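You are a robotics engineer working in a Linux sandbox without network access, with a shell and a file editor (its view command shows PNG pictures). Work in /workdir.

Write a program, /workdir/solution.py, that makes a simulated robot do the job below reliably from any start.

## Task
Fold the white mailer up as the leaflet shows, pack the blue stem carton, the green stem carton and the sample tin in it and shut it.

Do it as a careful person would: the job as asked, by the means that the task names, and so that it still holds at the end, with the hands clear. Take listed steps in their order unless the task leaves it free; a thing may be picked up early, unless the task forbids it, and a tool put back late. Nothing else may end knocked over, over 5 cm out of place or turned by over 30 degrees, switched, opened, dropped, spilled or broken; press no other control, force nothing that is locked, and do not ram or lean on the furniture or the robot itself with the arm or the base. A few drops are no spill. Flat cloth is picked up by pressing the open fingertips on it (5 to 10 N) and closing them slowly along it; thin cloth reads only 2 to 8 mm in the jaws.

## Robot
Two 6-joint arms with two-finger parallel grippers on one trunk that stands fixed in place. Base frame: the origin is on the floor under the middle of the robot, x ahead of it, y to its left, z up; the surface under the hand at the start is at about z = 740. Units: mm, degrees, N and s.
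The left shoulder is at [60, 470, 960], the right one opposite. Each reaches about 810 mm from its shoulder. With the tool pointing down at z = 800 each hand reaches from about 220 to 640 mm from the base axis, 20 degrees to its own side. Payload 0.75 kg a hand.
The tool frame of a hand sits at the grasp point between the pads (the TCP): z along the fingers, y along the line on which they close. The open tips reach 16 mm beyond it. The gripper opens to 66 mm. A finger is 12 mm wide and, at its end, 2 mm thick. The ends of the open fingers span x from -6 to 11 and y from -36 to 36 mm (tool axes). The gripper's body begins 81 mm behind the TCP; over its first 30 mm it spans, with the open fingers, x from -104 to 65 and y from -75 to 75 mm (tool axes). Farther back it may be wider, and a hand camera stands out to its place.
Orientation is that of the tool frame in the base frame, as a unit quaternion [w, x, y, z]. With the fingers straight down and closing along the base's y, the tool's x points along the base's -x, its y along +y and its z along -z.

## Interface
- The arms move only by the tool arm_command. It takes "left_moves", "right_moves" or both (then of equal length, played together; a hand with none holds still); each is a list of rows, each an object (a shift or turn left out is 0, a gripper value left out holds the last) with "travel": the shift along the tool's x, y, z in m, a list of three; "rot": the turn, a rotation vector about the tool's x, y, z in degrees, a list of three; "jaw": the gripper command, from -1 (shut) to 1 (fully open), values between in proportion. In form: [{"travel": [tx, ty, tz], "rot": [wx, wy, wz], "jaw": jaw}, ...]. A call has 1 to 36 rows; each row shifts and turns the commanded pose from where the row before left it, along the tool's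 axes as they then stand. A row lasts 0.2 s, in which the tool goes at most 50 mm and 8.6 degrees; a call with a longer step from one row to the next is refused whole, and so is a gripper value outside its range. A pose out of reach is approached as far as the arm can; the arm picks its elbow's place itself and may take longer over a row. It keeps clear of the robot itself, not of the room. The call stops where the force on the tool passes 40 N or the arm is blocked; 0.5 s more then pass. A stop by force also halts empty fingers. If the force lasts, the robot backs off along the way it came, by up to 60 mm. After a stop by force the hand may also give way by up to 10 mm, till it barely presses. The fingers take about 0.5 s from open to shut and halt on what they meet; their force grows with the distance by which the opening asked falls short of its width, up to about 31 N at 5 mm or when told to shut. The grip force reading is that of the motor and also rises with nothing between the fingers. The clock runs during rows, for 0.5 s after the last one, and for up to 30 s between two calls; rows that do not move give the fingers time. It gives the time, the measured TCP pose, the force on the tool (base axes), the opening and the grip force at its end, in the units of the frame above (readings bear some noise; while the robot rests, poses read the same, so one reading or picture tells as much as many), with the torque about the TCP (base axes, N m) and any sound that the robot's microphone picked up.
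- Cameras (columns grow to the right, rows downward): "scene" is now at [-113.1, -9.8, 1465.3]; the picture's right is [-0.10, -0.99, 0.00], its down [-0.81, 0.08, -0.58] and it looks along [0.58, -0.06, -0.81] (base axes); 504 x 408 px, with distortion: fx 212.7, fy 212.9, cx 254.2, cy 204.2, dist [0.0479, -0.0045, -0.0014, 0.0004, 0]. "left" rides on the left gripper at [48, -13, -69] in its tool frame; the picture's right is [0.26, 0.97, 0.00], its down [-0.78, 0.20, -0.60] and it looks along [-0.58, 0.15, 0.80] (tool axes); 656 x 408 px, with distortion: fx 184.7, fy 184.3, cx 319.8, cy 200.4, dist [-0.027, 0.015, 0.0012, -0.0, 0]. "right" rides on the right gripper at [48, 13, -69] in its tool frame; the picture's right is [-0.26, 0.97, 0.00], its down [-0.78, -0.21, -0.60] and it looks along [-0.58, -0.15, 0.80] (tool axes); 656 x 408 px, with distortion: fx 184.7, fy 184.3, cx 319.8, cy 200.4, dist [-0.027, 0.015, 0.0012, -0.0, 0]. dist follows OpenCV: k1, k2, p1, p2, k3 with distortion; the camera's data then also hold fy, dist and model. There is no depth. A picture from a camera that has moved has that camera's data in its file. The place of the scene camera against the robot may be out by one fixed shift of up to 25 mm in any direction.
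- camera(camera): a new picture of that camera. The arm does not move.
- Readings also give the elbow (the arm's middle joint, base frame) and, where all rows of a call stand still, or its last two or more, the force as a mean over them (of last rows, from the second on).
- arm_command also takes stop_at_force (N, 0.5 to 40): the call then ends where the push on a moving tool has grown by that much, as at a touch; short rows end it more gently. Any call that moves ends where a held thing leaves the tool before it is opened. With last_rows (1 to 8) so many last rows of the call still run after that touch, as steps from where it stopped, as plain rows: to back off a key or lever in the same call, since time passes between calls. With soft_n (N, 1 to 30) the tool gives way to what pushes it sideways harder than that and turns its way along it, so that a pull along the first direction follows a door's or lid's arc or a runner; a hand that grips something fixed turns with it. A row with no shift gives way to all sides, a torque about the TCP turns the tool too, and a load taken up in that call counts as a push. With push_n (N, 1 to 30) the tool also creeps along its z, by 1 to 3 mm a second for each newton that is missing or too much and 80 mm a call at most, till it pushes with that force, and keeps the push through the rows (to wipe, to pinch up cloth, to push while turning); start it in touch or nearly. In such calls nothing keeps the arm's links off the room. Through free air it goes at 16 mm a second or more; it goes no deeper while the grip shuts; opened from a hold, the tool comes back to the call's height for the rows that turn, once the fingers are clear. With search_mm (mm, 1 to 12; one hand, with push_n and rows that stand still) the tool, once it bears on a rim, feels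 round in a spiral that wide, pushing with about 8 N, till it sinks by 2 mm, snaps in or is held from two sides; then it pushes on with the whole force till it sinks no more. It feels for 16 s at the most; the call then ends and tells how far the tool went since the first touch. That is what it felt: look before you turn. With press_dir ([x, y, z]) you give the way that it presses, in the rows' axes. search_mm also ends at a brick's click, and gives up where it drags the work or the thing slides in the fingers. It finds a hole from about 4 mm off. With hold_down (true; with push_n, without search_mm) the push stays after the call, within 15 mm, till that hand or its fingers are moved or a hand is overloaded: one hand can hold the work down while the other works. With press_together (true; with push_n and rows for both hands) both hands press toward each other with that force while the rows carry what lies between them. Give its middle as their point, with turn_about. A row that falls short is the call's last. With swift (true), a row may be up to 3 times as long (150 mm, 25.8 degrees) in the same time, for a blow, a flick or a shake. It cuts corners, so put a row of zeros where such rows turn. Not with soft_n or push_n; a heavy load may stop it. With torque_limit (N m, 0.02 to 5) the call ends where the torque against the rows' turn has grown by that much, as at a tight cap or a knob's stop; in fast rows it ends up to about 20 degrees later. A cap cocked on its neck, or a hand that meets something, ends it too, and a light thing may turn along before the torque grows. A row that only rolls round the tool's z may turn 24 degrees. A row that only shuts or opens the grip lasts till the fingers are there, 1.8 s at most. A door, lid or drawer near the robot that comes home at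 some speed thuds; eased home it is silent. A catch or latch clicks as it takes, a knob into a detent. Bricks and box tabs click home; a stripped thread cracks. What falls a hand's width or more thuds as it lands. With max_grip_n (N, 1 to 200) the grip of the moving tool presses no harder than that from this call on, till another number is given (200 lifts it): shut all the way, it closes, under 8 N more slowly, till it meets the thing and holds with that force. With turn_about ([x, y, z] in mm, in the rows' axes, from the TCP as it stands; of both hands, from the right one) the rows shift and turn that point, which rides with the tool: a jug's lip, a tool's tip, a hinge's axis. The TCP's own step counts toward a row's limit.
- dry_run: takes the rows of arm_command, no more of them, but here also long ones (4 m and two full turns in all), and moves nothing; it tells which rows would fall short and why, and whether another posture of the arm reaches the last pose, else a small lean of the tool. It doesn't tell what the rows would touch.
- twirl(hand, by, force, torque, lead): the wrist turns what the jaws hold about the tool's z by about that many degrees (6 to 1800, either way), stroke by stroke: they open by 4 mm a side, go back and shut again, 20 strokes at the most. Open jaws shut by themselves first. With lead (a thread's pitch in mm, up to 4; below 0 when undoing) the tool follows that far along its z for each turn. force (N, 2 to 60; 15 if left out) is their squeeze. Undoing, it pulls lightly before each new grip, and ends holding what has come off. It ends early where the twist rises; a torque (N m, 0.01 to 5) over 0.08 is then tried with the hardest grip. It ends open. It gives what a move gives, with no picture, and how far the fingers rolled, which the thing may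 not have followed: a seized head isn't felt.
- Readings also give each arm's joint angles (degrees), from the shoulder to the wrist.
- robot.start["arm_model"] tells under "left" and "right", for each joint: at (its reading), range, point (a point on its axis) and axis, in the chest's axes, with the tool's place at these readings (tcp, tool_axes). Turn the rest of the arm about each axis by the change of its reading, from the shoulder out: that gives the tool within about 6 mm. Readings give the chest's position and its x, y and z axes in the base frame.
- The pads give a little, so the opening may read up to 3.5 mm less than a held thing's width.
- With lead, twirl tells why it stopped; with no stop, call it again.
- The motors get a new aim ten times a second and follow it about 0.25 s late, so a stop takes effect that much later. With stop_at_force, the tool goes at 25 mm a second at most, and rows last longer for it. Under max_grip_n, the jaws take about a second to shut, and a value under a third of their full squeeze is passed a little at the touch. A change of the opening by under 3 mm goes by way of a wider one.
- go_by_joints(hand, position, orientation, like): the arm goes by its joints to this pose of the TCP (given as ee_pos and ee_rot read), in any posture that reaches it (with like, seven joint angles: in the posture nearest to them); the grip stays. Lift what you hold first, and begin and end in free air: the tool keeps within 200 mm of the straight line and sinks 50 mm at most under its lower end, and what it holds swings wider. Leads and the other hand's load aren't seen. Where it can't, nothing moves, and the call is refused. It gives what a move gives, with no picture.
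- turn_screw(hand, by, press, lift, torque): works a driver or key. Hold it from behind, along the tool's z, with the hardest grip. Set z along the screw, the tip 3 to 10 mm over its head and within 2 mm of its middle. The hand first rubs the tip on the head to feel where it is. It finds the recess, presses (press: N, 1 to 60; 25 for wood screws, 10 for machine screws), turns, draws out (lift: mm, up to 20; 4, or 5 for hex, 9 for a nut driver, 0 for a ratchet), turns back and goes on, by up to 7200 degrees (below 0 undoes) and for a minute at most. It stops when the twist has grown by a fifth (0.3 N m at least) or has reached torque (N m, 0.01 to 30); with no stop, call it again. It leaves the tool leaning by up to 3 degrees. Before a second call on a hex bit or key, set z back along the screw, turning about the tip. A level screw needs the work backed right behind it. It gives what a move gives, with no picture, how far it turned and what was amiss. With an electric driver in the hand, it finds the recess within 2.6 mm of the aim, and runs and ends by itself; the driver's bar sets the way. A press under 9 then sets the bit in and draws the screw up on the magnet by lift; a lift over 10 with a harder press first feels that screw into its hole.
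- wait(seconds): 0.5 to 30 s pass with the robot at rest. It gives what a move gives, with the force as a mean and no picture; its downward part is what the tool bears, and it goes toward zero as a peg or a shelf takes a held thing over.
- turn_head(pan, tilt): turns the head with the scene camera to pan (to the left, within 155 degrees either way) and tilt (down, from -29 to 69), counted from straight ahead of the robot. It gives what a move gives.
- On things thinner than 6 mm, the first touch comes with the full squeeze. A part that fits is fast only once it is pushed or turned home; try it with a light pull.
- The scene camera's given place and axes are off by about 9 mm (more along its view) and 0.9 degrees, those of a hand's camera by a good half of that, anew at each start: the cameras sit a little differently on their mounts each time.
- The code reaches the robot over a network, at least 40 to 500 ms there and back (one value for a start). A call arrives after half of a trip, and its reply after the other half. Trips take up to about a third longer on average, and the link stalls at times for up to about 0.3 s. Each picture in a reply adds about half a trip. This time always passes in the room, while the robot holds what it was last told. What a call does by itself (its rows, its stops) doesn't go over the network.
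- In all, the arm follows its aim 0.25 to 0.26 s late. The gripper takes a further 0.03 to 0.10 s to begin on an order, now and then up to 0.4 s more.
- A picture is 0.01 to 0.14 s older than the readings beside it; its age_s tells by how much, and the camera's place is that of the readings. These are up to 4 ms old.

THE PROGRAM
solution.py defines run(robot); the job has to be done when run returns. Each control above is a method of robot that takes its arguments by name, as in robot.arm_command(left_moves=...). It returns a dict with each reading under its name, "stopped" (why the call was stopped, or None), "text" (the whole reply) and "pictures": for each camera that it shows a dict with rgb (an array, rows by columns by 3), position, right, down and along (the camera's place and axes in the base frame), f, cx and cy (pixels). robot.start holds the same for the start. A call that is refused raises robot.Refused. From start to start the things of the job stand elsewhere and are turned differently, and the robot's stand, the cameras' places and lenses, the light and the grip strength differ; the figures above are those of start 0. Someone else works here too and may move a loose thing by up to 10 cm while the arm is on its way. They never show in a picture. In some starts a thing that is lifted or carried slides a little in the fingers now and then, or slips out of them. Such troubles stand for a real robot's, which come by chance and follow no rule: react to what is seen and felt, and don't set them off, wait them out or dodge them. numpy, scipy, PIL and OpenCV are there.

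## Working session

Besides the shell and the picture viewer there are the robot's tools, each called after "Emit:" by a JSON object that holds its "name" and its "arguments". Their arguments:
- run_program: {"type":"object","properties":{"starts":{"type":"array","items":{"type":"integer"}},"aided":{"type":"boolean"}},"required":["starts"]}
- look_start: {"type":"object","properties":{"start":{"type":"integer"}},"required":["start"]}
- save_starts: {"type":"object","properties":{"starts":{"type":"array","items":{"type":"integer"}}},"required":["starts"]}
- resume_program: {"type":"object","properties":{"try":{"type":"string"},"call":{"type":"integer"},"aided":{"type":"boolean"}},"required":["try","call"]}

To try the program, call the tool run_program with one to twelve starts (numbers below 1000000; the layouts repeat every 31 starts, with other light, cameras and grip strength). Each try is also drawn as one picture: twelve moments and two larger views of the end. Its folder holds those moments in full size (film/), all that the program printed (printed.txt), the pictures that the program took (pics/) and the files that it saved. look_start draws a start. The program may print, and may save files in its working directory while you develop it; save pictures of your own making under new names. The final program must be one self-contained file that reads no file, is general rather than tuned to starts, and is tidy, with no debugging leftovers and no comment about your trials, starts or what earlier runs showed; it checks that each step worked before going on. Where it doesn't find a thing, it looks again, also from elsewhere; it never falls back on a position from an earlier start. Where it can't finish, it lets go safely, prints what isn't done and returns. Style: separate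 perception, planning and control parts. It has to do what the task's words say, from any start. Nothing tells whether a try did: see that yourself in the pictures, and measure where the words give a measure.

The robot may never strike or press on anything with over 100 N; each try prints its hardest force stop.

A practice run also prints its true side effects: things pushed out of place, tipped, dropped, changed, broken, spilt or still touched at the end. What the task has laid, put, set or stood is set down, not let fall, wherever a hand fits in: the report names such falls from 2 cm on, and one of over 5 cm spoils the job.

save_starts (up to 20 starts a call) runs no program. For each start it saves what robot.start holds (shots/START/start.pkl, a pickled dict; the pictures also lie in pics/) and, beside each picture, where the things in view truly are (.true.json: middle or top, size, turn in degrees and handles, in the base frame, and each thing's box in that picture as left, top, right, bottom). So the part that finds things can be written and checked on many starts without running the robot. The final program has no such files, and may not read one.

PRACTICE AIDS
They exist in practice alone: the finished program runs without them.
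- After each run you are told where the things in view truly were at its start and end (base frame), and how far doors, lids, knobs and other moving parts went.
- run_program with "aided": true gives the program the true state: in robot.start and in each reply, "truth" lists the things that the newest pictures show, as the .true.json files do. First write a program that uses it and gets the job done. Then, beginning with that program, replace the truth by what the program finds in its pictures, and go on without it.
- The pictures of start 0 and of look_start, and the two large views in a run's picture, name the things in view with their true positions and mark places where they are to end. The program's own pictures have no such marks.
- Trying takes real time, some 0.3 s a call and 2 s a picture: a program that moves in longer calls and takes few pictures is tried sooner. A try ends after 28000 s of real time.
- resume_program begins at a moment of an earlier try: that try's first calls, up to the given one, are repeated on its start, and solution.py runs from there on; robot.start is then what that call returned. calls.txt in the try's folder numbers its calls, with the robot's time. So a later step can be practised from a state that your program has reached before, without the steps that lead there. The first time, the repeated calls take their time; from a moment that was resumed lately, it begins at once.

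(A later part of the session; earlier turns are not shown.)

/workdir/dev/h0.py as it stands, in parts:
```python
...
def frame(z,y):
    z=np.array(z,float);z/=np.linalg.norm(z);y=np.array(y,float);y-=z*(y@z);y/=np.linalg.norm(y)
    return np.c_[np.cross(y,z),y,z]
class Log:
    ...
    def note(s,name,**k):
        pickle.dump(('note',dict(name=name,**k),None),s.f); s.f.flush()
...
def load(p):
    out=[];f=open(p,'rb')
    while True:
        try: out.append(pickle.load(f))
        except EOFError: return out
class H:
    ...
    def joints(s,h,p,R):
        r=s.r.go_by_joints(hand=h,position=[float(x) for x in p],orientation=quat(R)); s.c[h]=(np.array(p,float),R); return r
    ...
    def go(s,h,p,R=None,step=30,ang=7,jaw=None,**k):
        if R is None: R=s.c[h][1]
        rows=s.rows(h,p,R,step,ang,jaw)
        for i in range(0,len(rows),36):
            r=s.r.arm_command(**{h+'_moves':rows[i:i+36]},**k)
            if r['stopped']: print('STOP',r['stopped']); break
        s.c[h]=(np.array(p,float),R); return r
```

View /workdir/pics/m.png

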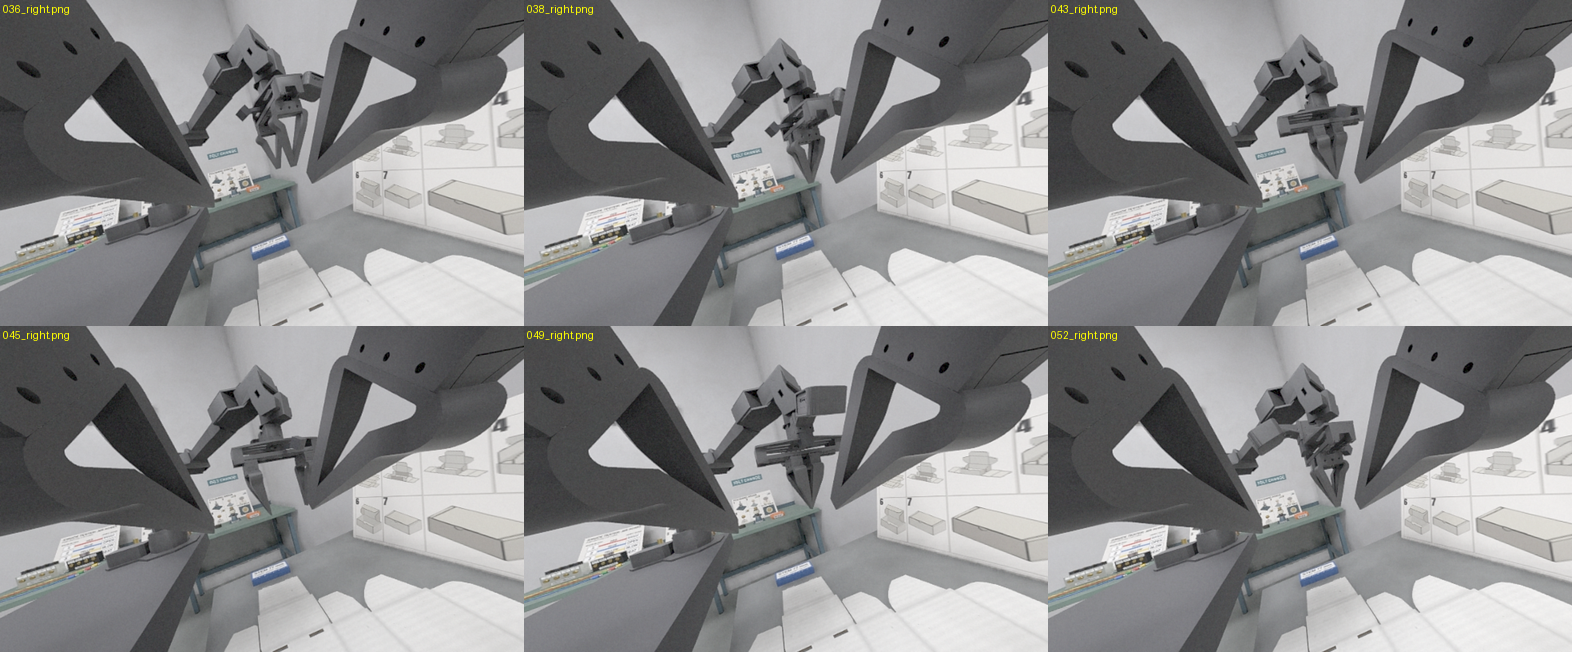

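```bash
cd /workdir; cat > dev/cam0.py <<'E'
import numpy as np, cv2
from h0 import *
def camT(p):
    R=np.c_[p['right'],p['down'],p['along']]; u,_,v=np.linalg.svd(R); T=np.eye(4);T[:3,:3]=u@v;T[:3,3]=p['position'];return T
def proj(p,T,X):
    c=(X-T[:3,3])@T[:3,:3]; z=np.maximum(c[...,2],1e-3); x=c[...,0]/z;y=c[...,1]/z
    k1,k2,p1,p2,k3=p['dist']; r2=np.minimum(x*x+y*y,9); d=1+k1*r2+k2*r2*r2
    xd=x*d+2*p1*x*y+p2*(r2+2*x*x); yd=y*d+p1*(r2+2*y*y)+2*p2*x*y
    return np.stack([p['f']*xd+p['cx'],p['fy']*yd+p['cy']],-1)
def rectify(p,T,B,xr=(-240,240),yr=(-140,300),res=0.5,z=1.5):
    xs=np.arange(*xr,res);ys=np.arange(yr[1],yr[0],-res);X,Y=np.meshgrid(xs,ys)
    P=np.stack([X,Y,0*X+z],-1)@B[:3,:3].T+B[:3,3]
    uv=proj(p,T,P).astype(np.float32)
    return cv2.remap(p['rgb'],uv[...,0],uv[...,1],cv2.INTER_CUBIC)
def planar(x,y,yaw,z=741.5):
    B=np.eye(4);B[:3,:3]=Ro.from_euler('z',yaw,degrees=True).as_matrix();B[:3,3]=[x,y,z];return B
E
cat > dev/t1.py <<'E'
from cam0 import *
from PIL import Image
L=load('../runs/004_start0/log.pkl')
P=[r['pictures']['right'] for n,k,r in L if n=='camera' and k['camera']=='right']
B=planar(349.8,-93.7,-97)
ims=[]
for i in (1,3):
    im=rectify(P[i],camT(P[i]),B,res=0.6,xr=(-260,260),yr=(-160,320))
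    for x in range(-250,251,50): cv2.line(im,(int((x+260)/.6),0),(int((x+260)/.6),2000),(255,0,0) if x else (0,255,0),1)
    for y in range(-150,301,50): cv2.line(im,(0,int((320-y)/.6)),(2000,int((320-y)/.6)),(255,0,0) if y else (0,255,0),1)
    ims.append(im)
Image.fromarray(np.hstack(ims)).save('../pics/m.png')
E
cd dev; python3 t1.py
```

```text
(no output)
```

View /workdir/pics/m.png

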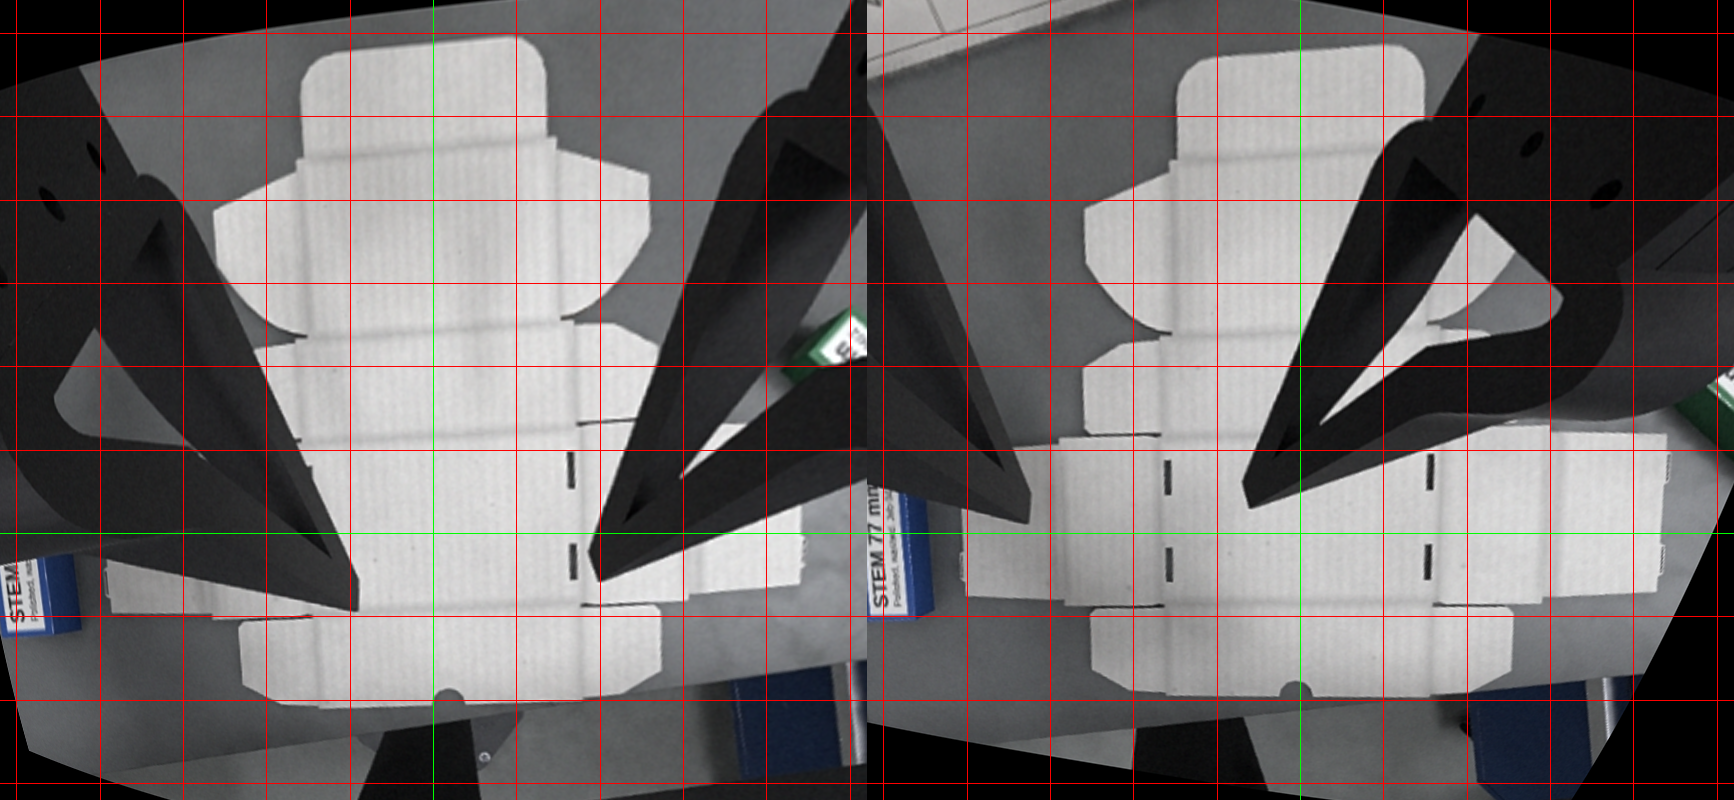

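```bash
cd /workdir/dev; cat > t2.py <<'E'
from cam0 import *
from PIL import Image
from scipy.optimize import least_squares
from scipy.ndimage import map_coordinates, gaussian_filter
L=load('../runs/004_start0/log.pkl')
P=[r['pictures']['right'] for n,k,r in L if n=='camera' and k['camera']=='right']
B=planar(349.8,-93.7,-97)
med=np.max([p['rgb'].mean(2) for p in P],0); mask=cv2.dilate((med<100).astype(np.uint8),np.ones((7,7)))
half=[[(10,-116.8),(85,-116.8),(85,-115),(110,-115),(132.5,-100),(132.5,-59),(130,-56),(92,-56)],[(135,-54),(151.5,-54),(151.5,-50.5),(220,-50.5),(220,50.5),(151.5,50.5),(151.5,54),(135,54)],
[(130,56),(132.5,59),(132.5,100),(110,115),(90,115)],[(90,120),(105,133),(123.5,160),(123.5,194),(77,214),(77,221.7),(72,221.7),(72,258),(66,272),(52,278),(0,278)],[(79.5,16),(79.5,38),(84,38),(84,16),(79.5,16)],[(79.5,-38),(79.5,-16),(84,-16),(84,-38),(79.5,-38)]]
X=[];N=[]
for pl in half:
    for a,b in zip(pl,pl[1:]):
        a=np.array(a,float);b=np.array(b,float);l=np.linalg.norm(b-a);n=int(l/4)
        for t in (np.arange(n)+.5)/max(n,1):
            q=a+(b-a)*t;d=(b-a)/l
            for s in(1,-1): X.append([s*q[0],q[1],1.5]);N.append([s*d[1],-d[0],0])
X=np.array(X);N=np.array(N)
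def upd(T,d):
    T=T.copy();T[:3,:3]=Ro.from_rotvec(d[:3]).as_matrix()@T[:3,:3];T[:3,3]+=d[3:];return T
out=[];Ts=[]
for i,p in enumerate(P[:7]):
    T0=np.linalg.inv(B)@camT(p);T=T0;g=gaussian_filter(p['rgb'].mean(2),0.7)
    for rng in (25,20,15,10,6,4,3,2,2):
        uv=proj(p,T,X);n=proj(p,T,X+N*.5)-uv;n/=np.linalg.norm(n,axis=1)[:,None]
        s=np.arange(-rng,rng+.01,.25);S=uv[:,None]+n[:,None]*s[:,None]
        v=map_coordinates(g,[S[...,1],S[...,0]],order=1);m=map_coordinates(mask,[S[...,1],S[...,0]],order=0,cval=1)
        gr=-np.gradient(gaussian_filter(v,(0,2)),axis=1)*4*(m==0);k=gr.argmax(1);ok=(gr.max(1)>10)&(m[:,len(s)//2]==0)
        tg=uv+n*s[k][:,None]
        r=least_squares(lambda d:((proj(p,upd(T,d),X[ok])-tg[ok])*n[ok]).sum(1),np.zeros(6),loss='cauchy',f_scale=rng/4,x_scale=[.01]*3+[1]*3)
        T=upd(T,r.x)
    print(i,ok.sum(),np.median(abs(r.fun)).round(2),(B[:3,:3]@np.degrees(Ro.from_matrix(T[:3,:3]@T0[:3,:3].T).as_rotvec())).round(1),(B[:3,:3]@(T[:3,3]-T0[:3,3])).round(1))
    Ts.append(T)
pickle.dump(Ts,open('Ts.pkl','wb'))
res=.25;ims=[]
for i,sg in ((3,-1),(4,1)):
    im=rectify(P[i],Ts[i],np.diag([sg,1,1,1.]),res=res,xr=(0,230),yr=(-125,285)).copy()
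    for pl in half:
        for q in pl: cv2.circle(im,(int(q[0]/res),int((285-q[1])/res)),2,(255,0,0),-1)
    ims.append(im)
Image.fromarray(np.hstack(ims)).save('../pics/m.png')
E
python3 t2.py
```

```text
0 320 0.49 [ 2.2  2.3 -2.4] [ 3.5 -1.4 10.1]
1 223 0.32 [ 2.9  5.7 -2.7] [16.3 -5.8 11.9]
2 239 0.65 [ 3.2  3.9 -2. ] [ 7.4 -8.9 15.3]
3 356 0.47 [ 2.7  3.1 -1.1] [ 6.1 -6.7 15.5]
4 220 0.4 [ 2.7  3.1 -2.1] [ 4.4 -5.7 11.5]
5 101 0.24 [ 0.4  1.9 -3.8] [3.2 6.5 8. ]
6 287 0.3 [ 2.2  3.6 -1.9] [ 5.4 -4.7 13.6]
```

View /workdir/pics/m.png

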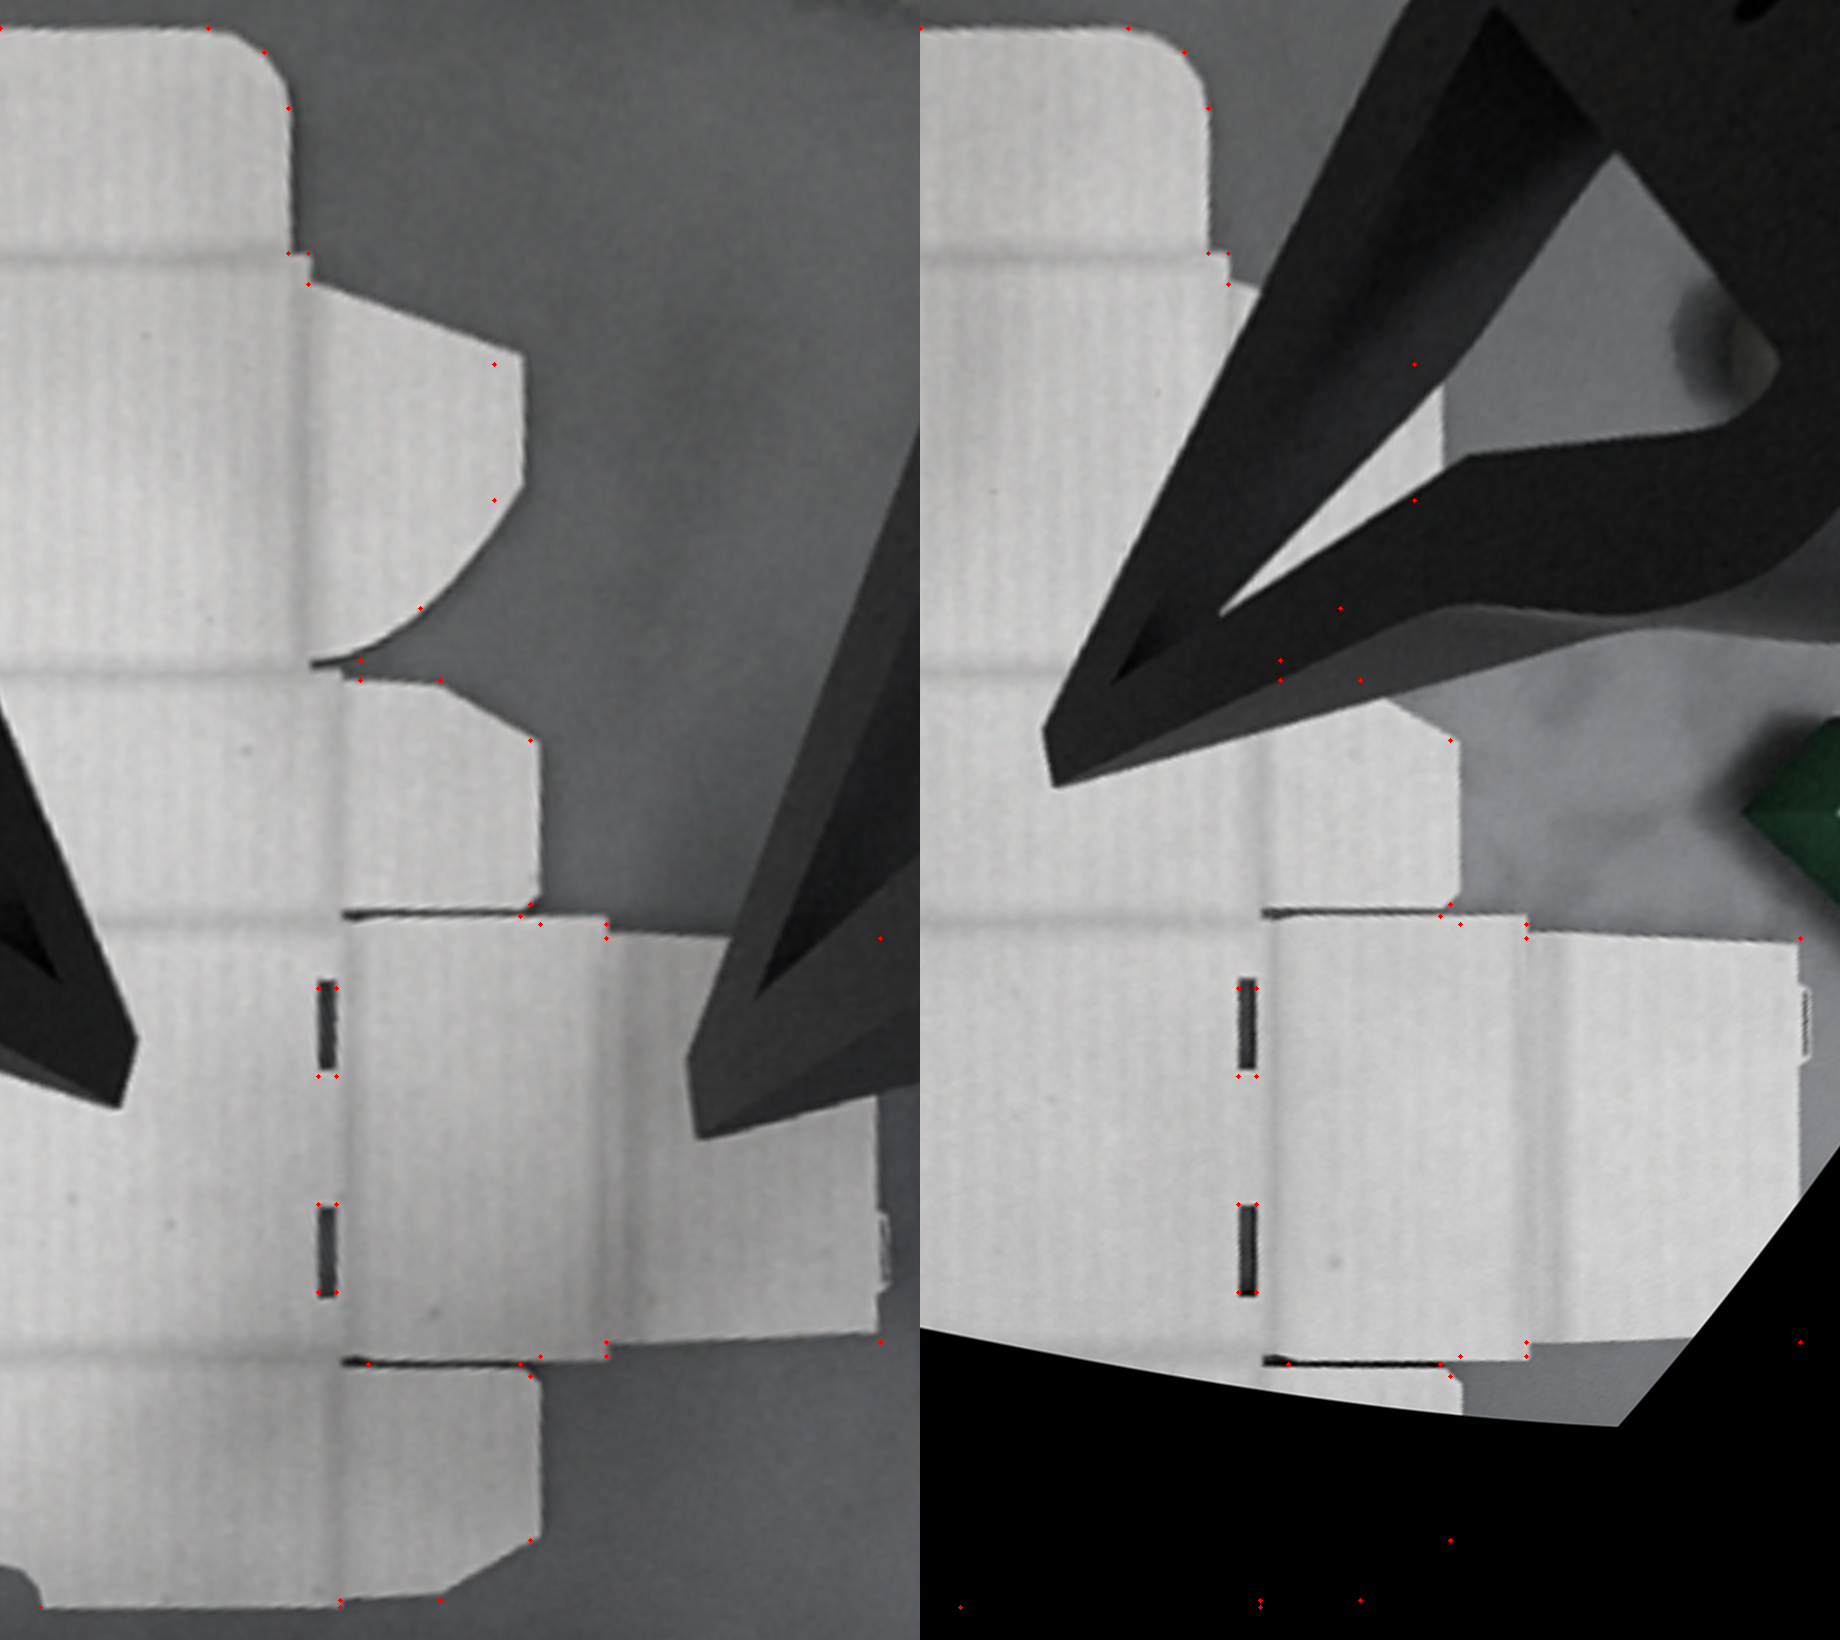

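```bash
cd /workdir; cat > solution.py <<'E'
import sys; sys.path.insert(0,'/workdir/dev')
from h0 import *
def run(robot):
    h=H(robot); r=h.r
    D=frame([0,0,-1],[0,1,0])
    c=np.array([t for t in robot.start['truth'] if t['name']=='white mailer'][0]['centre'])
    park={'left':[350,300,1000],'right':[350,-420,1000]}
    for a in park: h.joints(a,park[a],D)
    r.turn_head(pan=-10,tilt=50); r.camera(camera='scene')
    rng=np.random.default_rng(1)
    for a,sg in (('right',-1),('left',1)):
        S=np.array([60,470*sg,960])
        first=True
        n=0
        while n<30:
            p=c+[rng.uniform(-20,120),rng.uniform(-120,150),rng.uniform(70,170)]
            u=p-S;u[2]=0;u/=np.linalg.norm(u);v=np.cross([0,0,1],u)
            z=np.array([0,0,-1])+u*rng.uniform(-.5,.9)+v*rng.uniform(-.7,.7)
            R=frame(z,v)@Ro.from_euler('z',rng.uniform(-100,100),degrees=True).as_matrix()
            w=p-200*R[:,2]
            look=R@[-.58,.15*sg,.8]
            cp=p+R@[48,0,-69]; hit=cp+look*(740-cp[2])/look[2]
            if np.linalg.norm(w-S)>570 or look[2]>-.7 or np.linalg.norm(hit-c-[40,0,0])>110: continue
            rows=h.rows(a,p,R,45,8.5)
            if len(rows)>36 or 'every row' not in r.dry_run(**{a+'_moves':rows})['text']: continue
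            h.go(a,p,R,45,8.5); r.note('cmd',hand=a,p=p,R=R); r.wait(seconds=0.5); r.camera(camera=a); n+=1
            if first:
                first=False
                for j in (.5,0,-.5,-.9,-1,1):
                    h.go(a,p,R,jaw=j); r.camera(camera=a)
        h.joints(a,park[a],D)
E
```

```text
(no output)
```

Emit:
{"name": "run_program", "arguments": {"starts": [0,21], "aided": true}}

```text
start 0: the program ran to its end; ended at 317 s after 274 calls; force stops 0; side effects: none; picture: runs/005_start0/film.png
truly, at the start (base frame, mm): white mailer middle [350.0, -94.0, 741.0], turned -97.0 degrees; blue stem carton middle [372.0, 167.0, 749.0], turned -6.0 degrees; white mailer inside top [354.0, -94.0, 743.0], turned -97.0 degrees; green stem carton middle [378.0, -355.0, 749.0], turned 40.0 degrees; sample tin middle [520.0, -342.0, 748.0], turned -61.0 degrees; white mailer left front ear middle [279.0, 24.0, 741.0], turned to -0.0 degrees (shut 90.0, open 0.0); white mailer front wall middle [265.0, -83.0, 741.0], turned to 0.0 degrees (shut 90.0, open 0.0); white mailer left outer wall middle [364.0, 25.0, 741.0], turned to -0.0 degrees (shut 90.0, open 0.0); white mailer left wall top middle [369.0, 60.0, 741.0], turned to 0.0 degrees (shut 90.0, open 0.0); white mailer right inner wall middle [327.0, -281.0, 741.0], turned to 0.0 degrees (shut 90.0, open 0.0); white mailer left inner wall middle [373.0, 94.0, 741.0], turned to 0.0 degrees (shut 90.0, open 0.0); white mailer right wall top middle [331.0, -247.0, 741.0], turned to 0.0 degrees (shut 90.0, open 0.0); white mailer right back ear middle [420.0, -212.0, 741.0], turned to 0.0 degrees (shut 90.0, open 0.0); white mailer left back ear middle [446.0, 4.0, 741.0],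 turned to 0.0 degrees (shut 90.0, open 0.0); white mailer right outer wall middle [335.0, -213.0, 741.0], turned to -0.0 degrees (shut 90.0, open 0.0); white mailer back wall middle [435.0, -104.0, 741.0], turned to -0.0 degrees (shut 90.0, open 0.0)
truly, at the end (base frame, mm): white mailer middle [350.0, -94.0, 741.0], turned -97.0 degrees; blue stem carton middle [372.0, 167.0, 749.0], turned -6.0 degrees; white mailer inside top [354.0, -94.0, 743.0], turned -97.0 degrees; green stem carton middle [378.0, -355.0, 749.0], turned 40.0 degrees; sample tin middle [520.0, -342.0, 748.0], turned -61.0 degrees; white mailer right inner wall middle [327.0, -281.0, 741.0], turned to 0.0 degrees (shut 90.0, open 0.0); white mailer right wall top middle [331.0, -247.0, 741.0], turned to 0.0 degrees (shut 90.0, open 0.0); white mailer left inner wall middle [373.0, 94.0, 741.0], turned to 0.0 degrees (shut 90.0, open 0.0); white mailer right outer wall middle [335.0, -213.0, 741.0], turned to -0.0 degrees (shut 90.0, open 0.0); white mailer right back ear middle [420.0, -212.0, 741.0], turned to 0.0 degrees (shut 90.0, open 0.0); white mailer left wall top middle [369.0, 60.0, 741.0], turned to 0.0 degrees (shut 90.0, open 0.0); white mailer right front ear middle [253.0, -191.0, 741.0], turned to -0.0 degrees (shut 90.0, open 0.0); white mailer right lid wing middle [506.0, -214.0, 741.0], turned to 0.0 degrees (shut 90.0, open 0.0); white mailer left outer wall middle [364.0, 25.0, 741.0], turned to -0.0 degrees (shut 90.0, open 0.0); white mailer left front ear middle [279.0, 24.0, 741.0], turned to -0.0 degrees (shut 90.0, open 0.0); white mailer left back ear middle [446.0, 4.0, 741.0], turned to 0.0 degrees (shut 90.0, open 0.0)
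truly, parts that move: white mailer left front ear turns from 90 (shut) to 0 (open) degrees: -0 at the start, -0 to -0 on the way, -0 at the end; white mailer front wall turns from 90 (shut) to 0 (open) degrees: 0 at the start, 0 to 0 on the way, 0 at the end; white mailer left outer wall turns from 90 (shut) to 0 (open) degrees: -0 at the start, -0 to -0 on the way, -0 at the end; white mailer left wall top turns from 90 (shut) to 0 (open) degrees: 0 at the start, 0 to 0 on the way, 0 at the end; white mailer right inner wall turns from 90 (shut) to 0 (open) degrees: 0 at the start, 0 to 0 on the way, 0 at the end; white mailer left inner wall turns from 90 (shut) to 0 (open) degrees: 0 at the start, 0 to 0 on the way, 0 at the end; white mailer right wall top turns from 90 (shut) to 0 (open) degrees: 0 at the start, 0 to 0 on the way, 0 at the end; white mailer right back ear turns from 90 (shut) to 0 (open) degrees: 0 at the start, 0 to 0 on the way, 0 at the end

start 21: the program ran to its end; ended at 314 s after 274 calls; force stops 0; side effects: none; picture: runs/005_start21/film.png
truly, at the start (base frame, mm): white mailer middle [364.0, -101.0, 741.0], turned -72.0 degrees; blue stem carton middle [482.0, 159.0, 749.0], turned -25.0 degrees; white mailer inside top [368.0, -100.0, 743.0], turned -72.0 degrees; green stem carton middle [484.0, -442.0, 749.0], turned 30.0 degrees; sample tin middle [383.0, -393.0, 748.0], turned -77.0 degrees; white mailer left outer wall middle [327.0, 13.0, 741.0], turned to -0.0 degrees (shut 90.0, open 0.0); white mailer left wall top middle [316.0, 46.0, 741.0], turned to 0.0 degrees (shut 90.0, open 0.0); white mailer left back ear middle [411.0, 28.0, 741.0], turned to 0.0 degrees (shut 90.0, open 0.0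); white mailer left inner wall middle [306.0, 79.0, 741.0], turned to 0.0 degrees (shut 90.0, open 0.0); white mailer left front ear middle [250.0, -23.0, 741.0], turned to -0.0 degrees (shut 90.0, open 0.0); white mailer back wall middle [445.0, -74.0, 741.0], turned to -0.0 degrees (shut 90.0, open 0.0); white mailer right inner wall middle [422.0, -281.0, 741.0], turned to 0.0 degrees (shut 90.0, open 0.0); white mailer front wall middle [283.0, -127.0, 741.0], turned to 0.0 degrees (shut 90.0, open 0.0); white mailer left lid wing middle [495.0, 47.0, 741.0], turned to 0.0 degrees (shut 90.0, open 0.0); white mailer right wall top middle [412.0, -248.0, 741.0], turned to 0.0 degrees (shut 90.0, open 0.0); white mailer right front ear middle [317.0, -230.0, 741.0], turned to -0.0 degrees (shut 90.0, open 0.0)
truly, at the end (base frame, mm): white mailer middle [364.0, -101.0, 741.0], turned -72.0 degrees; blue stem carton middle [482.0, 159.0, 749.0], turned -25.0 degrees; white mailer inside top [368.0, -100.0, 743.0], turned -72.0 degrees; green stem carton middle [484.0, -442.0, 749.0], turned 30.0 degrees; sample tin middle [383.0, -393.0, 748.0], turned -77.0 degrees; white mailer right inner wall middle [422.0, -281.0, 741.0], turned to 0.0 degrees (shut 90.0, open 0.0); white mailer right wall top middle [412.0, -248.0, 741.0], turned to 0.0 degrees (shut 90.0, open 0.0); white mailer right front ear middle [317.0, -230.0, 741.0], turned to -0.0 degrees (shut 90.0, open 0.0); white mailer right outer wall middle [401.0, -215.0, 741.0], turned to -0.0 degrees (shut 90.0, open 0.0); white mailer left inner wall middle [306.0, 79.0, 741.0], turned to 0.0 degrees (shut 90.0, open 0.0); white mailer left wall top middle [316.0, 46.0, 741.0], turned to 0.0 degrees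 (shut 90.0, open 0.0); white mailer left back ear middle [411.0, 28.0, 741.0], turned to 0.0 degrees (shut 90.0, open 0.0); white mailer right back ear middle [477.0, -178.0, 741.0], turned to 0.0 degrees (shut 90.0, open 0.0); white mailer left outer wall middle [327.0, 13.0, 741.0], turned to -0.0 degrees (shut 90.0, open 0.0); white mailer left lid wing middle [495.0, 47.0, 741.0], turned to 0.0 degrees (shut 90.0, open 0.0); white mailer front wall middle [283.0, -127.0, 741.0], turned to 0.0 degrees (shut 90.0, open 0.0)
truly, parts that move: white mailer left outer wall turns from 90 (shut) to 0 (open) degrees: -0 at the start, -0 to -0 on the way, -0 at the end; white mailer left wall top turns from 90 (shut) to 0 (open) degrees: 0 at the start, 0 to 0 on the way, 0 at the end; white mailer left back ear turns from 90 (shut) to 0 (open) degrees: 0 at the start, 0 to 0 on the way, 0 at the end; white mailer left inner wall turns from 90 (shut) to 0 (open) degrees: 0 at the start, 0 to 0 on the way, 0 at the end; white mailer left front ear turns from 90 (shut) to 0 (open) degrees: -0 at the start, -0 to -0 on the way, -0 at the end; white mailer back wall turns from 90 (shut) to 0 (open) degrees: -0 at the start, -0 to -0 on the way, -0 at the end; white mailer right inner wall turns from 90 (shut) to 0 (open) degrees: 0 at the start, 0 to 0 on the way, 0 at the end; white mailer front wall turns from 90 (shut) to 0 (open) degrees: 0 at the start, 0 to 0 on the way, 0 at the end
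```

```bash
ls /workdir/runs; df -h /workdir | tail -1
```

```text
003_start0
004_start0
005_start0
005_start21
/dev/vda        252G  1.7G   80G   2% /
```

```bash
cd /workdir/dev; cat > t3.py <<'E'
from cam0 import *
from PIL import Image
L=load('../runs/005_start0/log.pkl')
Rr=[r for n,k,r in L if n=='camera' and k['camera']=='right'][:7]
ims=[]
for r in Rr[:6]:
    print(r['right_grip_width'])
    im=r['pictures']['right']['rgb'];im=(255*(im/255.)**.5).astype(np.uint8)
    ims.append(cv2.resize(im[120:300,200:460],None,fx=2,fy=2,interpolation=cv2.INTER_CUBIC))
Image.fromarray(np.vstack([np.hstack(ims[:3]),np.hstack(ims[3:])])).save('../pics/m.png')
r=Rr[0];p=r['pictures']['right'];T=camT(p);R=mat(r['right_ee_rot']);print((T[:3,3]-r['right_ee_pos'])@R,R.T@T[:3,:3])
for s in range(0,31,6):
    d=pickle.load(open(f'../shots/{s}/start.pkl','rb'))
    for a in('left','right'):
        p=d['pictures'][a];T=camT(p);R=mat(d[a+'_ee_rot']);print(s,a,((T[:3,3]-d[a+'_ee_pos'])@R).round(1),(R.T@T[:3,:3]).T.round(3).ravel(),p['f'],p['cx'],p['cy'],p['dist'])
E
python3 t3.py
```

```text
Traceback (most recent call last):
  File "/workdir/dev/t3.py", line 7, in <module>
    print(r['right_grip_width'])
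          ~^^^^^^^^^^^^^^^^^^^^
KeyError: 'right_grip_width'
```

View /workdir/pics/m.png

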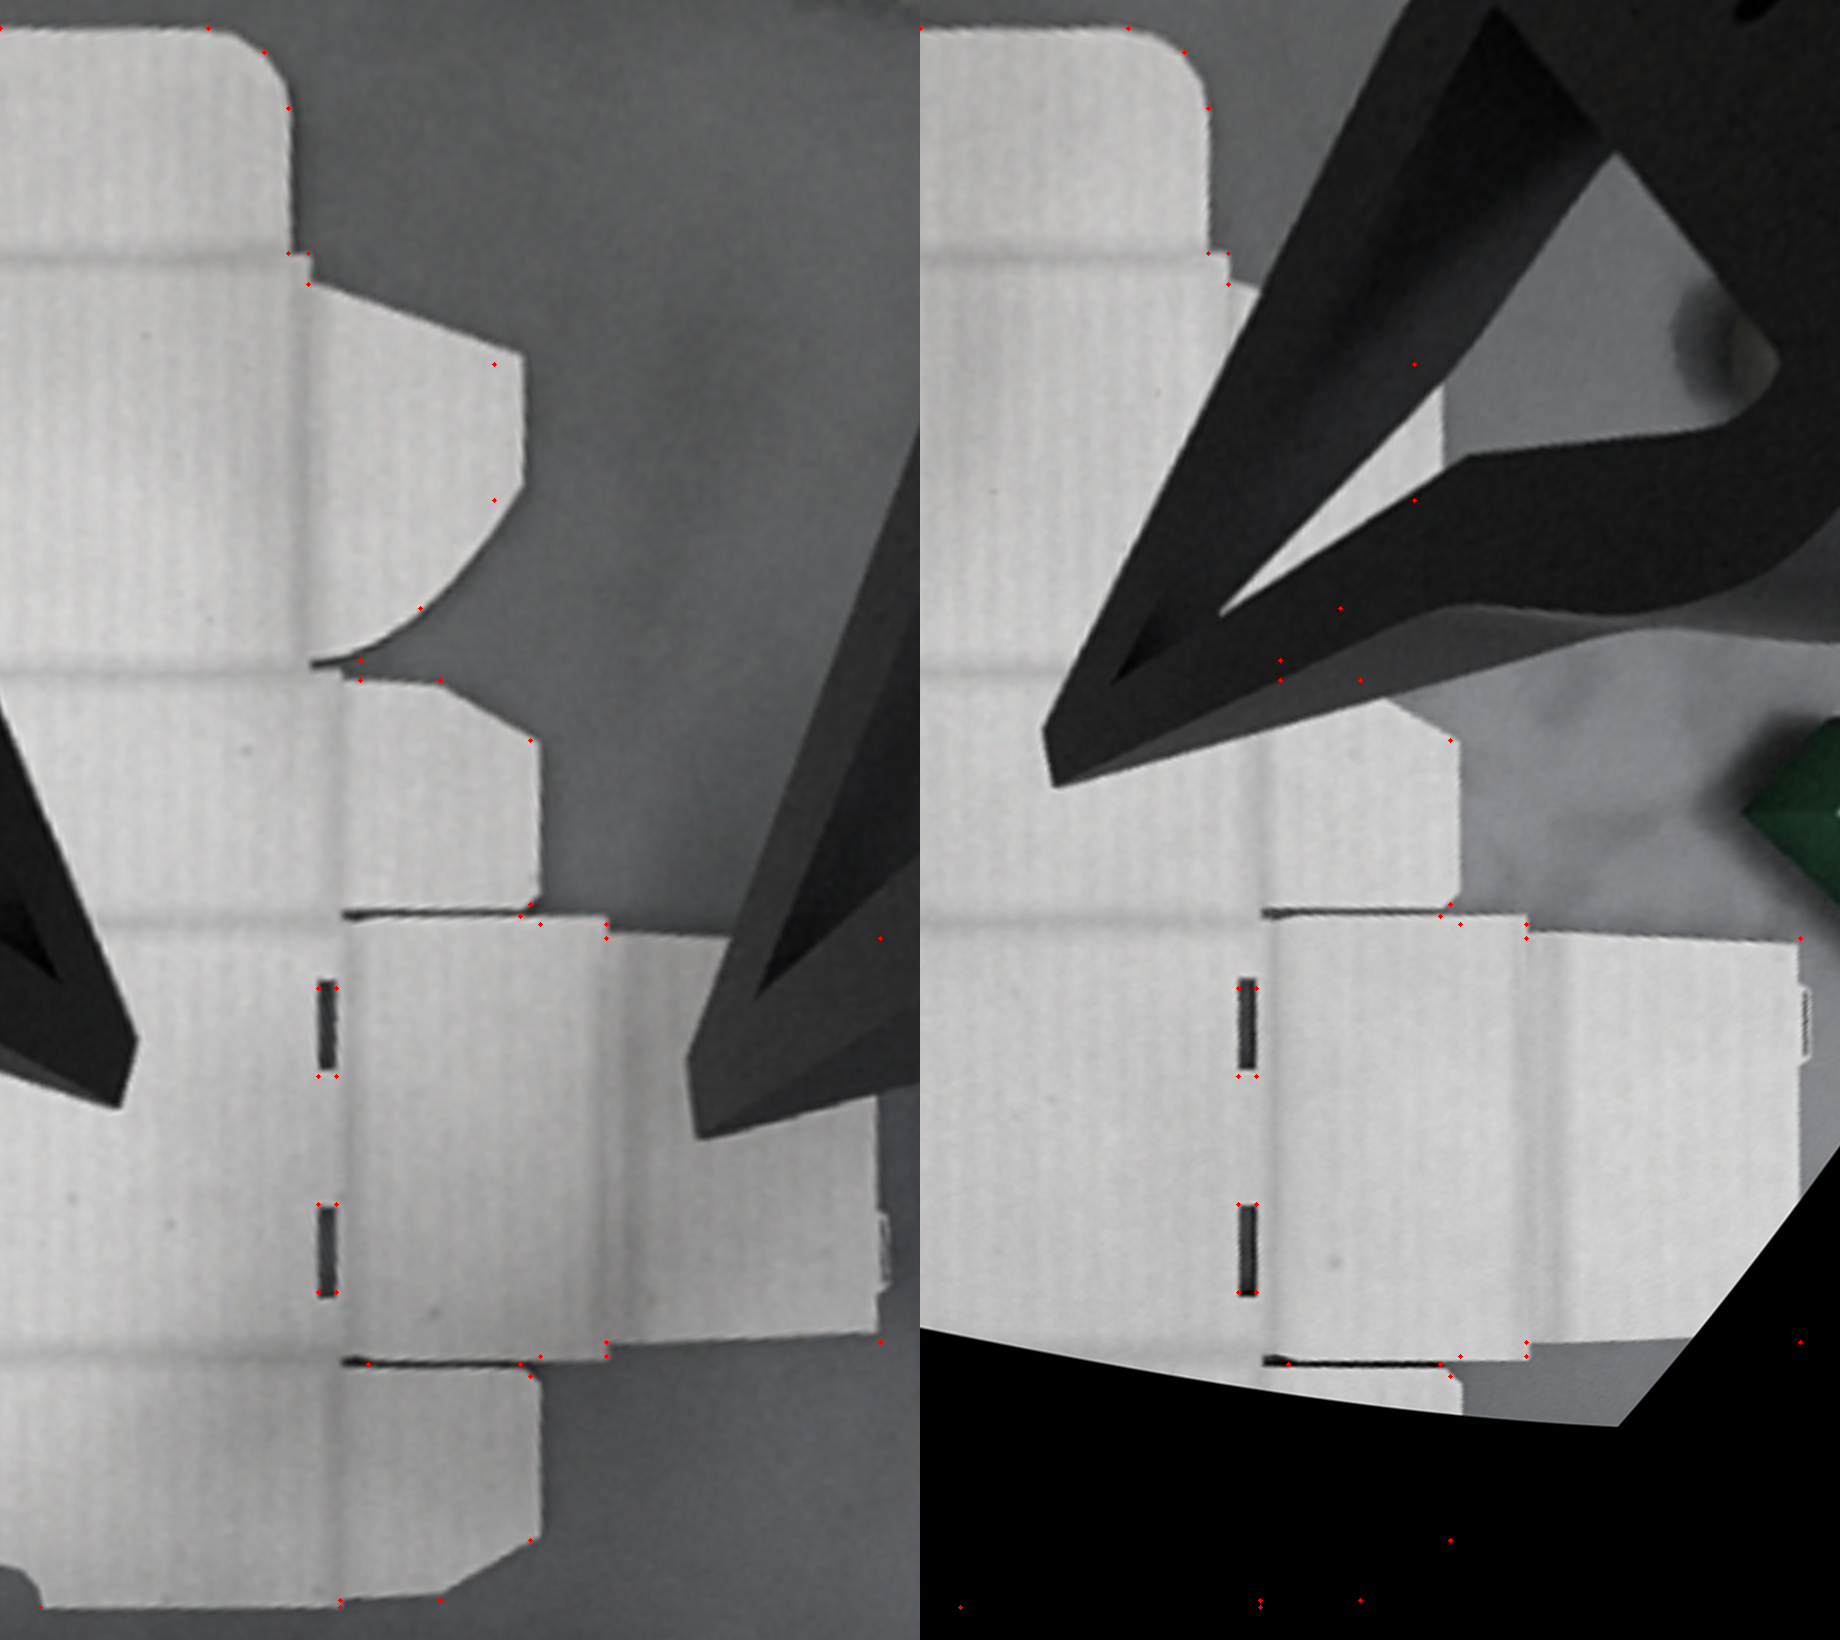

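```bash
cd /workdir/dev; rm ../pics/m.png; cat >> cam0.py <<'E'
def shots(path):
    out=[];last=None;cmd=None
    for n,k,r in load(path):
        if n=='note' and k['name']=='cmd': cmd=k
        if r and 'left_ee_pos' in r: last=r
        if n=='camera': out.append(dict(cam=k['camera'],p=r['pictures'][k['camera']],r=last,cmd=cmd,truth=r.get('truth'),raw=r))
    return out
E
cat > t3.py <<'E'
from cam0 import *
from PIL import Image
S=[s for s in shots('../runs/005_start0/log.pkl') if s['cam']=='right'][:7]
print(S[0]['raw'].keys(),S[0]['raw']['text'])
ims=[]
for s in S[:6]:
    print(s['r']['right_grip_width'])
    im=s['p']['rgb'];im=(255*(im/255.)**.5).astype(np.uint8)
    ims.append(cv2.resize(im[120:300,200:460],None,fx=2,fy=2,interpolation=cv2.INTER_CUBIC))
Image.fromarray(np.vstack([np.hstack(ims[:3]),np.hstack(ims[3:])])).save('../pics/m.png')
for s in range(0,31,10):
    d=pickle.load(open(f'../shots/{s}/start.pkl','rb'))
    for a in('left','right'):
        p=d['pictures'][a];T=camT(p);R=mat(d[a+'_ee_rot']);print(s,a,((T[:3,3]-d[a+'_ee_pos'])@R).round(1),(R.T@T[:3,:3]).T.round(3).ravel(),p['f'],p['cx'],p['cy'],p['dist'])
E
python3 t3.py
```

```text
dict_keys(['stopped', 'text', 'taken', 'truth', 'pictures']) taken
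66.1
50.2
33.1
17.1
4.2
0.0
0 left [ 46.9 -12.9 -69.1] [ 0.254  0.967 -0.    -0.776  0.204 -0.597 -0.577  0.152  0.802] 184.7 319.8 200.4 [-0.027   0.015   0.0012 -0.      0.    ]
0 right [ 47.3  13.1 -69.7] [-0.258  0.966 -0.001 -0.776 -0.208 -0.595 -0.575 -0.153  0.804] 184.7 319.8 200.4 [-0.027   0.015   0.0012 -0.      0.    ]
10 left [ 47.2 -13.2 -69.2] [ 0.257  0.967 -0.001 -0.775  0.205 -0.598 -0.577  0.154  0.802] 184.7 319.8 200.4 [-0.027   0.015   0.0012 -0.      0.    ]
10 right [ 47.6  12.7 -69.2] [-0.254  0.967 -0.001 -0.776 -0.205 -0.597 -0.577 -0.151  0.802] 184.7 319.8 200.4 [-0.027   0.015   0.0012 -0.      0.    ]
20 left [ 48.4 -12.7 -68.8] [ 0.256  0.967  0.001 -0.777  0.206 -0.595 -0.576  0.152  0.803] 184.7 319.8 200.4 [-0.027   0.015   0.0012 -0.      0.    ]
20 right [ 48.1  12.3 -69.6] [-0.258  0.966  0.    -0.776 -0.207 -0.596 -0.575 -0.154  0.803] 184.7 319.8 200.4 [-0.027   0.015   0.0012 -0.      0.    ]
30 left [ 48.2 -12.2 -68.8] [ 0.257  0.966  0.001 -0.775  0.207 -0.597 -0.577  0.153  0.802] 184.7 319.8 200.4 [-0.027   0.015   0.0012 -0.      0.    ]
30 right [ 48.6  12.5 -69.4] [-0.256  0.967  0.    -0.776 -0.205 -0.597 -0.577 -0.153  0.802] 184.7 319.8 200.4 [-0.027   0.015   0.0012 -0.      0.    ]
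```

View /workdir/pics/m.png

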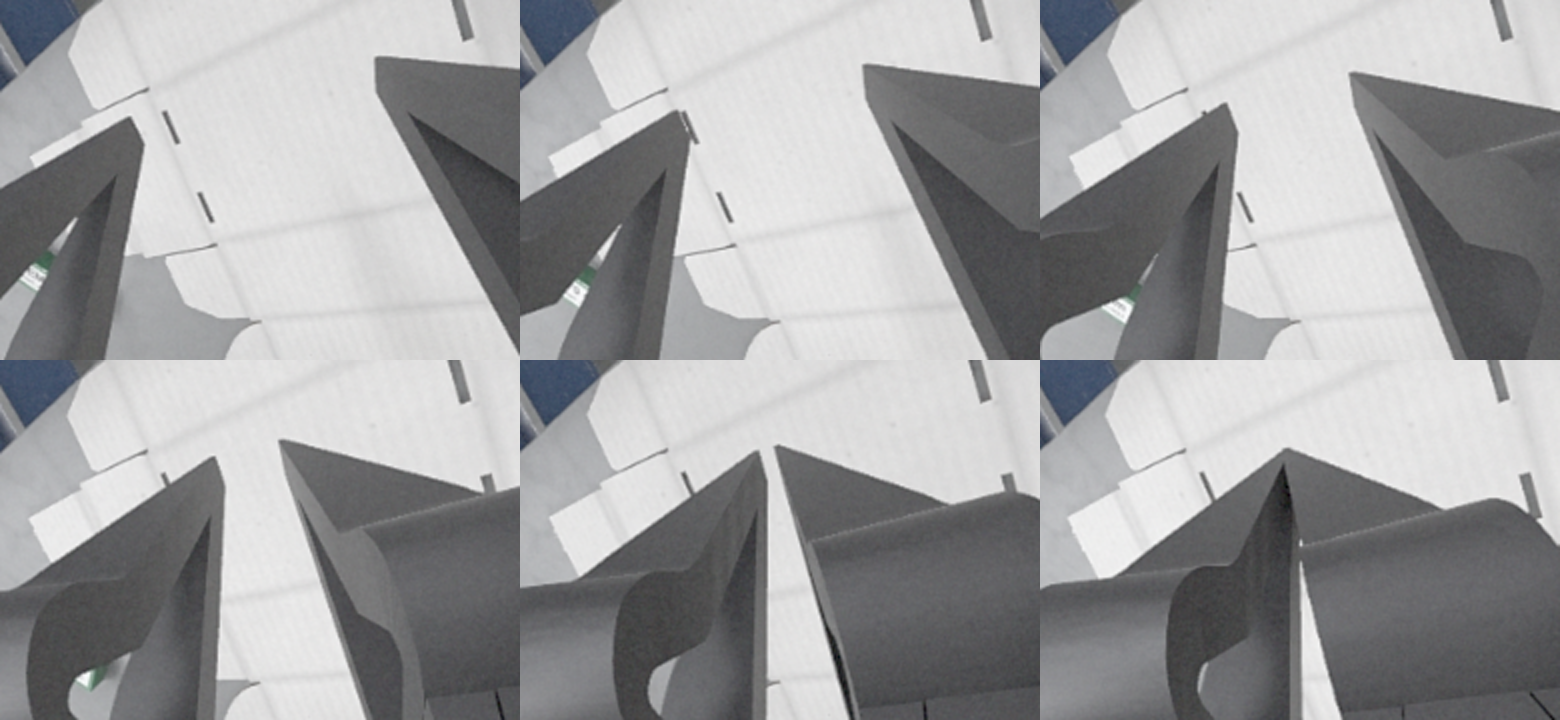

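```bash
cd /workdir/dev; cat > t4.py <<'E'
from cam0 import *
from PIL import Image
from scipy.optimize import least_squares
S=[s for s in shots('../runs/005_start0/log.pkl') if s['cam']=='right'][:7]
M=[]
for s in range(31):
    d=pickle.load(open(f'../shots/{s}/start.pkl','rb'));a='right'
    p=d['pictures'][a];T=camT(p);R=mat(d[a+'_ee_rot']);M.append(np.c_[R.T@T[:3,:3],(T[:3,3]-d[a+'_ee_pos'])@R])
T=np.eye(4);T[:3]=np.mean(M,0);print(T.round(4))
p=S[0]['p']
obs={'A':[(-66.1,131,117),(66.1,376,57),(-50.2,158,110),(50.2,344,65),(-33.1,187,103),(33.1,310,73),(-17.1,216,96),(17.1,279,80),(-4.2,239,91),(4.2,255,86)],
'B':[(-66.1,144,145),(66.1,376,91),(-50.2,171,139),(50.2,346,98),(-33.1,198,133),(33.1,313,105),(-17.1,225,127),(-4.2,247,121)],
'C':[(33.1,407,159),(17.1,341,171),(4.2,291,183)]}
for k,o in obs.items():
    o=np.array(o);uv=o[:,1:]/2+[199.75,119.75]
    r=least_squares(lambda x:(proj(p,T,x[:3]+np.outer(o[:,0]/2+np.sign(o[:,0])*x[3]*(k!='C'),[0,1,0]))-uv).ravel(),[0,0,10,0]);print(k,r.x.round(1),r.fun.std().round(2))
    if k=='A':A=r.x
T[1,3]-=A[1]
# inner face of +y finger
xs=np.arange(-50,50,.125);zs=np.arange(-70,30,.125);X,Z=np.meshgrid(xs,zs);ims=[]
for sg in(1,-1):
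    uv=proj(p,T,np.stack([X,0*X+sg*(33+A[3]),Z],-1)).astype(np.float32)
    im=cv2.remap((255*(p['rgb']/255.)**.45).astype(np.uint8),uv[...,0],uv[...,1],cv2.INTER_CUBIC)
    im[::80]=(255,0,0);im[:,::80]=(255,0,0);im[560]=(0,255,0);im[:,400]=(0,255,0);ims.append(im)
Image.fromarray(np.hstack(ims)).resize((1200,600)).save('../pics/m.png')
E
python3 t4.py
```

```text
[[-2.56400e-01 -7.75800e-01 -5.76500e-01  4.78182e+01]
 [ 9.66600e-01 -2.05900e-01 -1.52800e-01  1.26915e+01]
 [-2.00000e-04 -5.96400e-01  8.02700e-01 -6.94449e+01]
 [ 0.00000e+00  0.00000e+00  0.00000e+00  1.00000e+00]]
A [ 6.5  3.7 19.5  0. ] 0.15
B [-3.2  3.3 19.7 -0. ] 0.3
C [ 16.8   9.1 -33.1   0. ] 0.29
```

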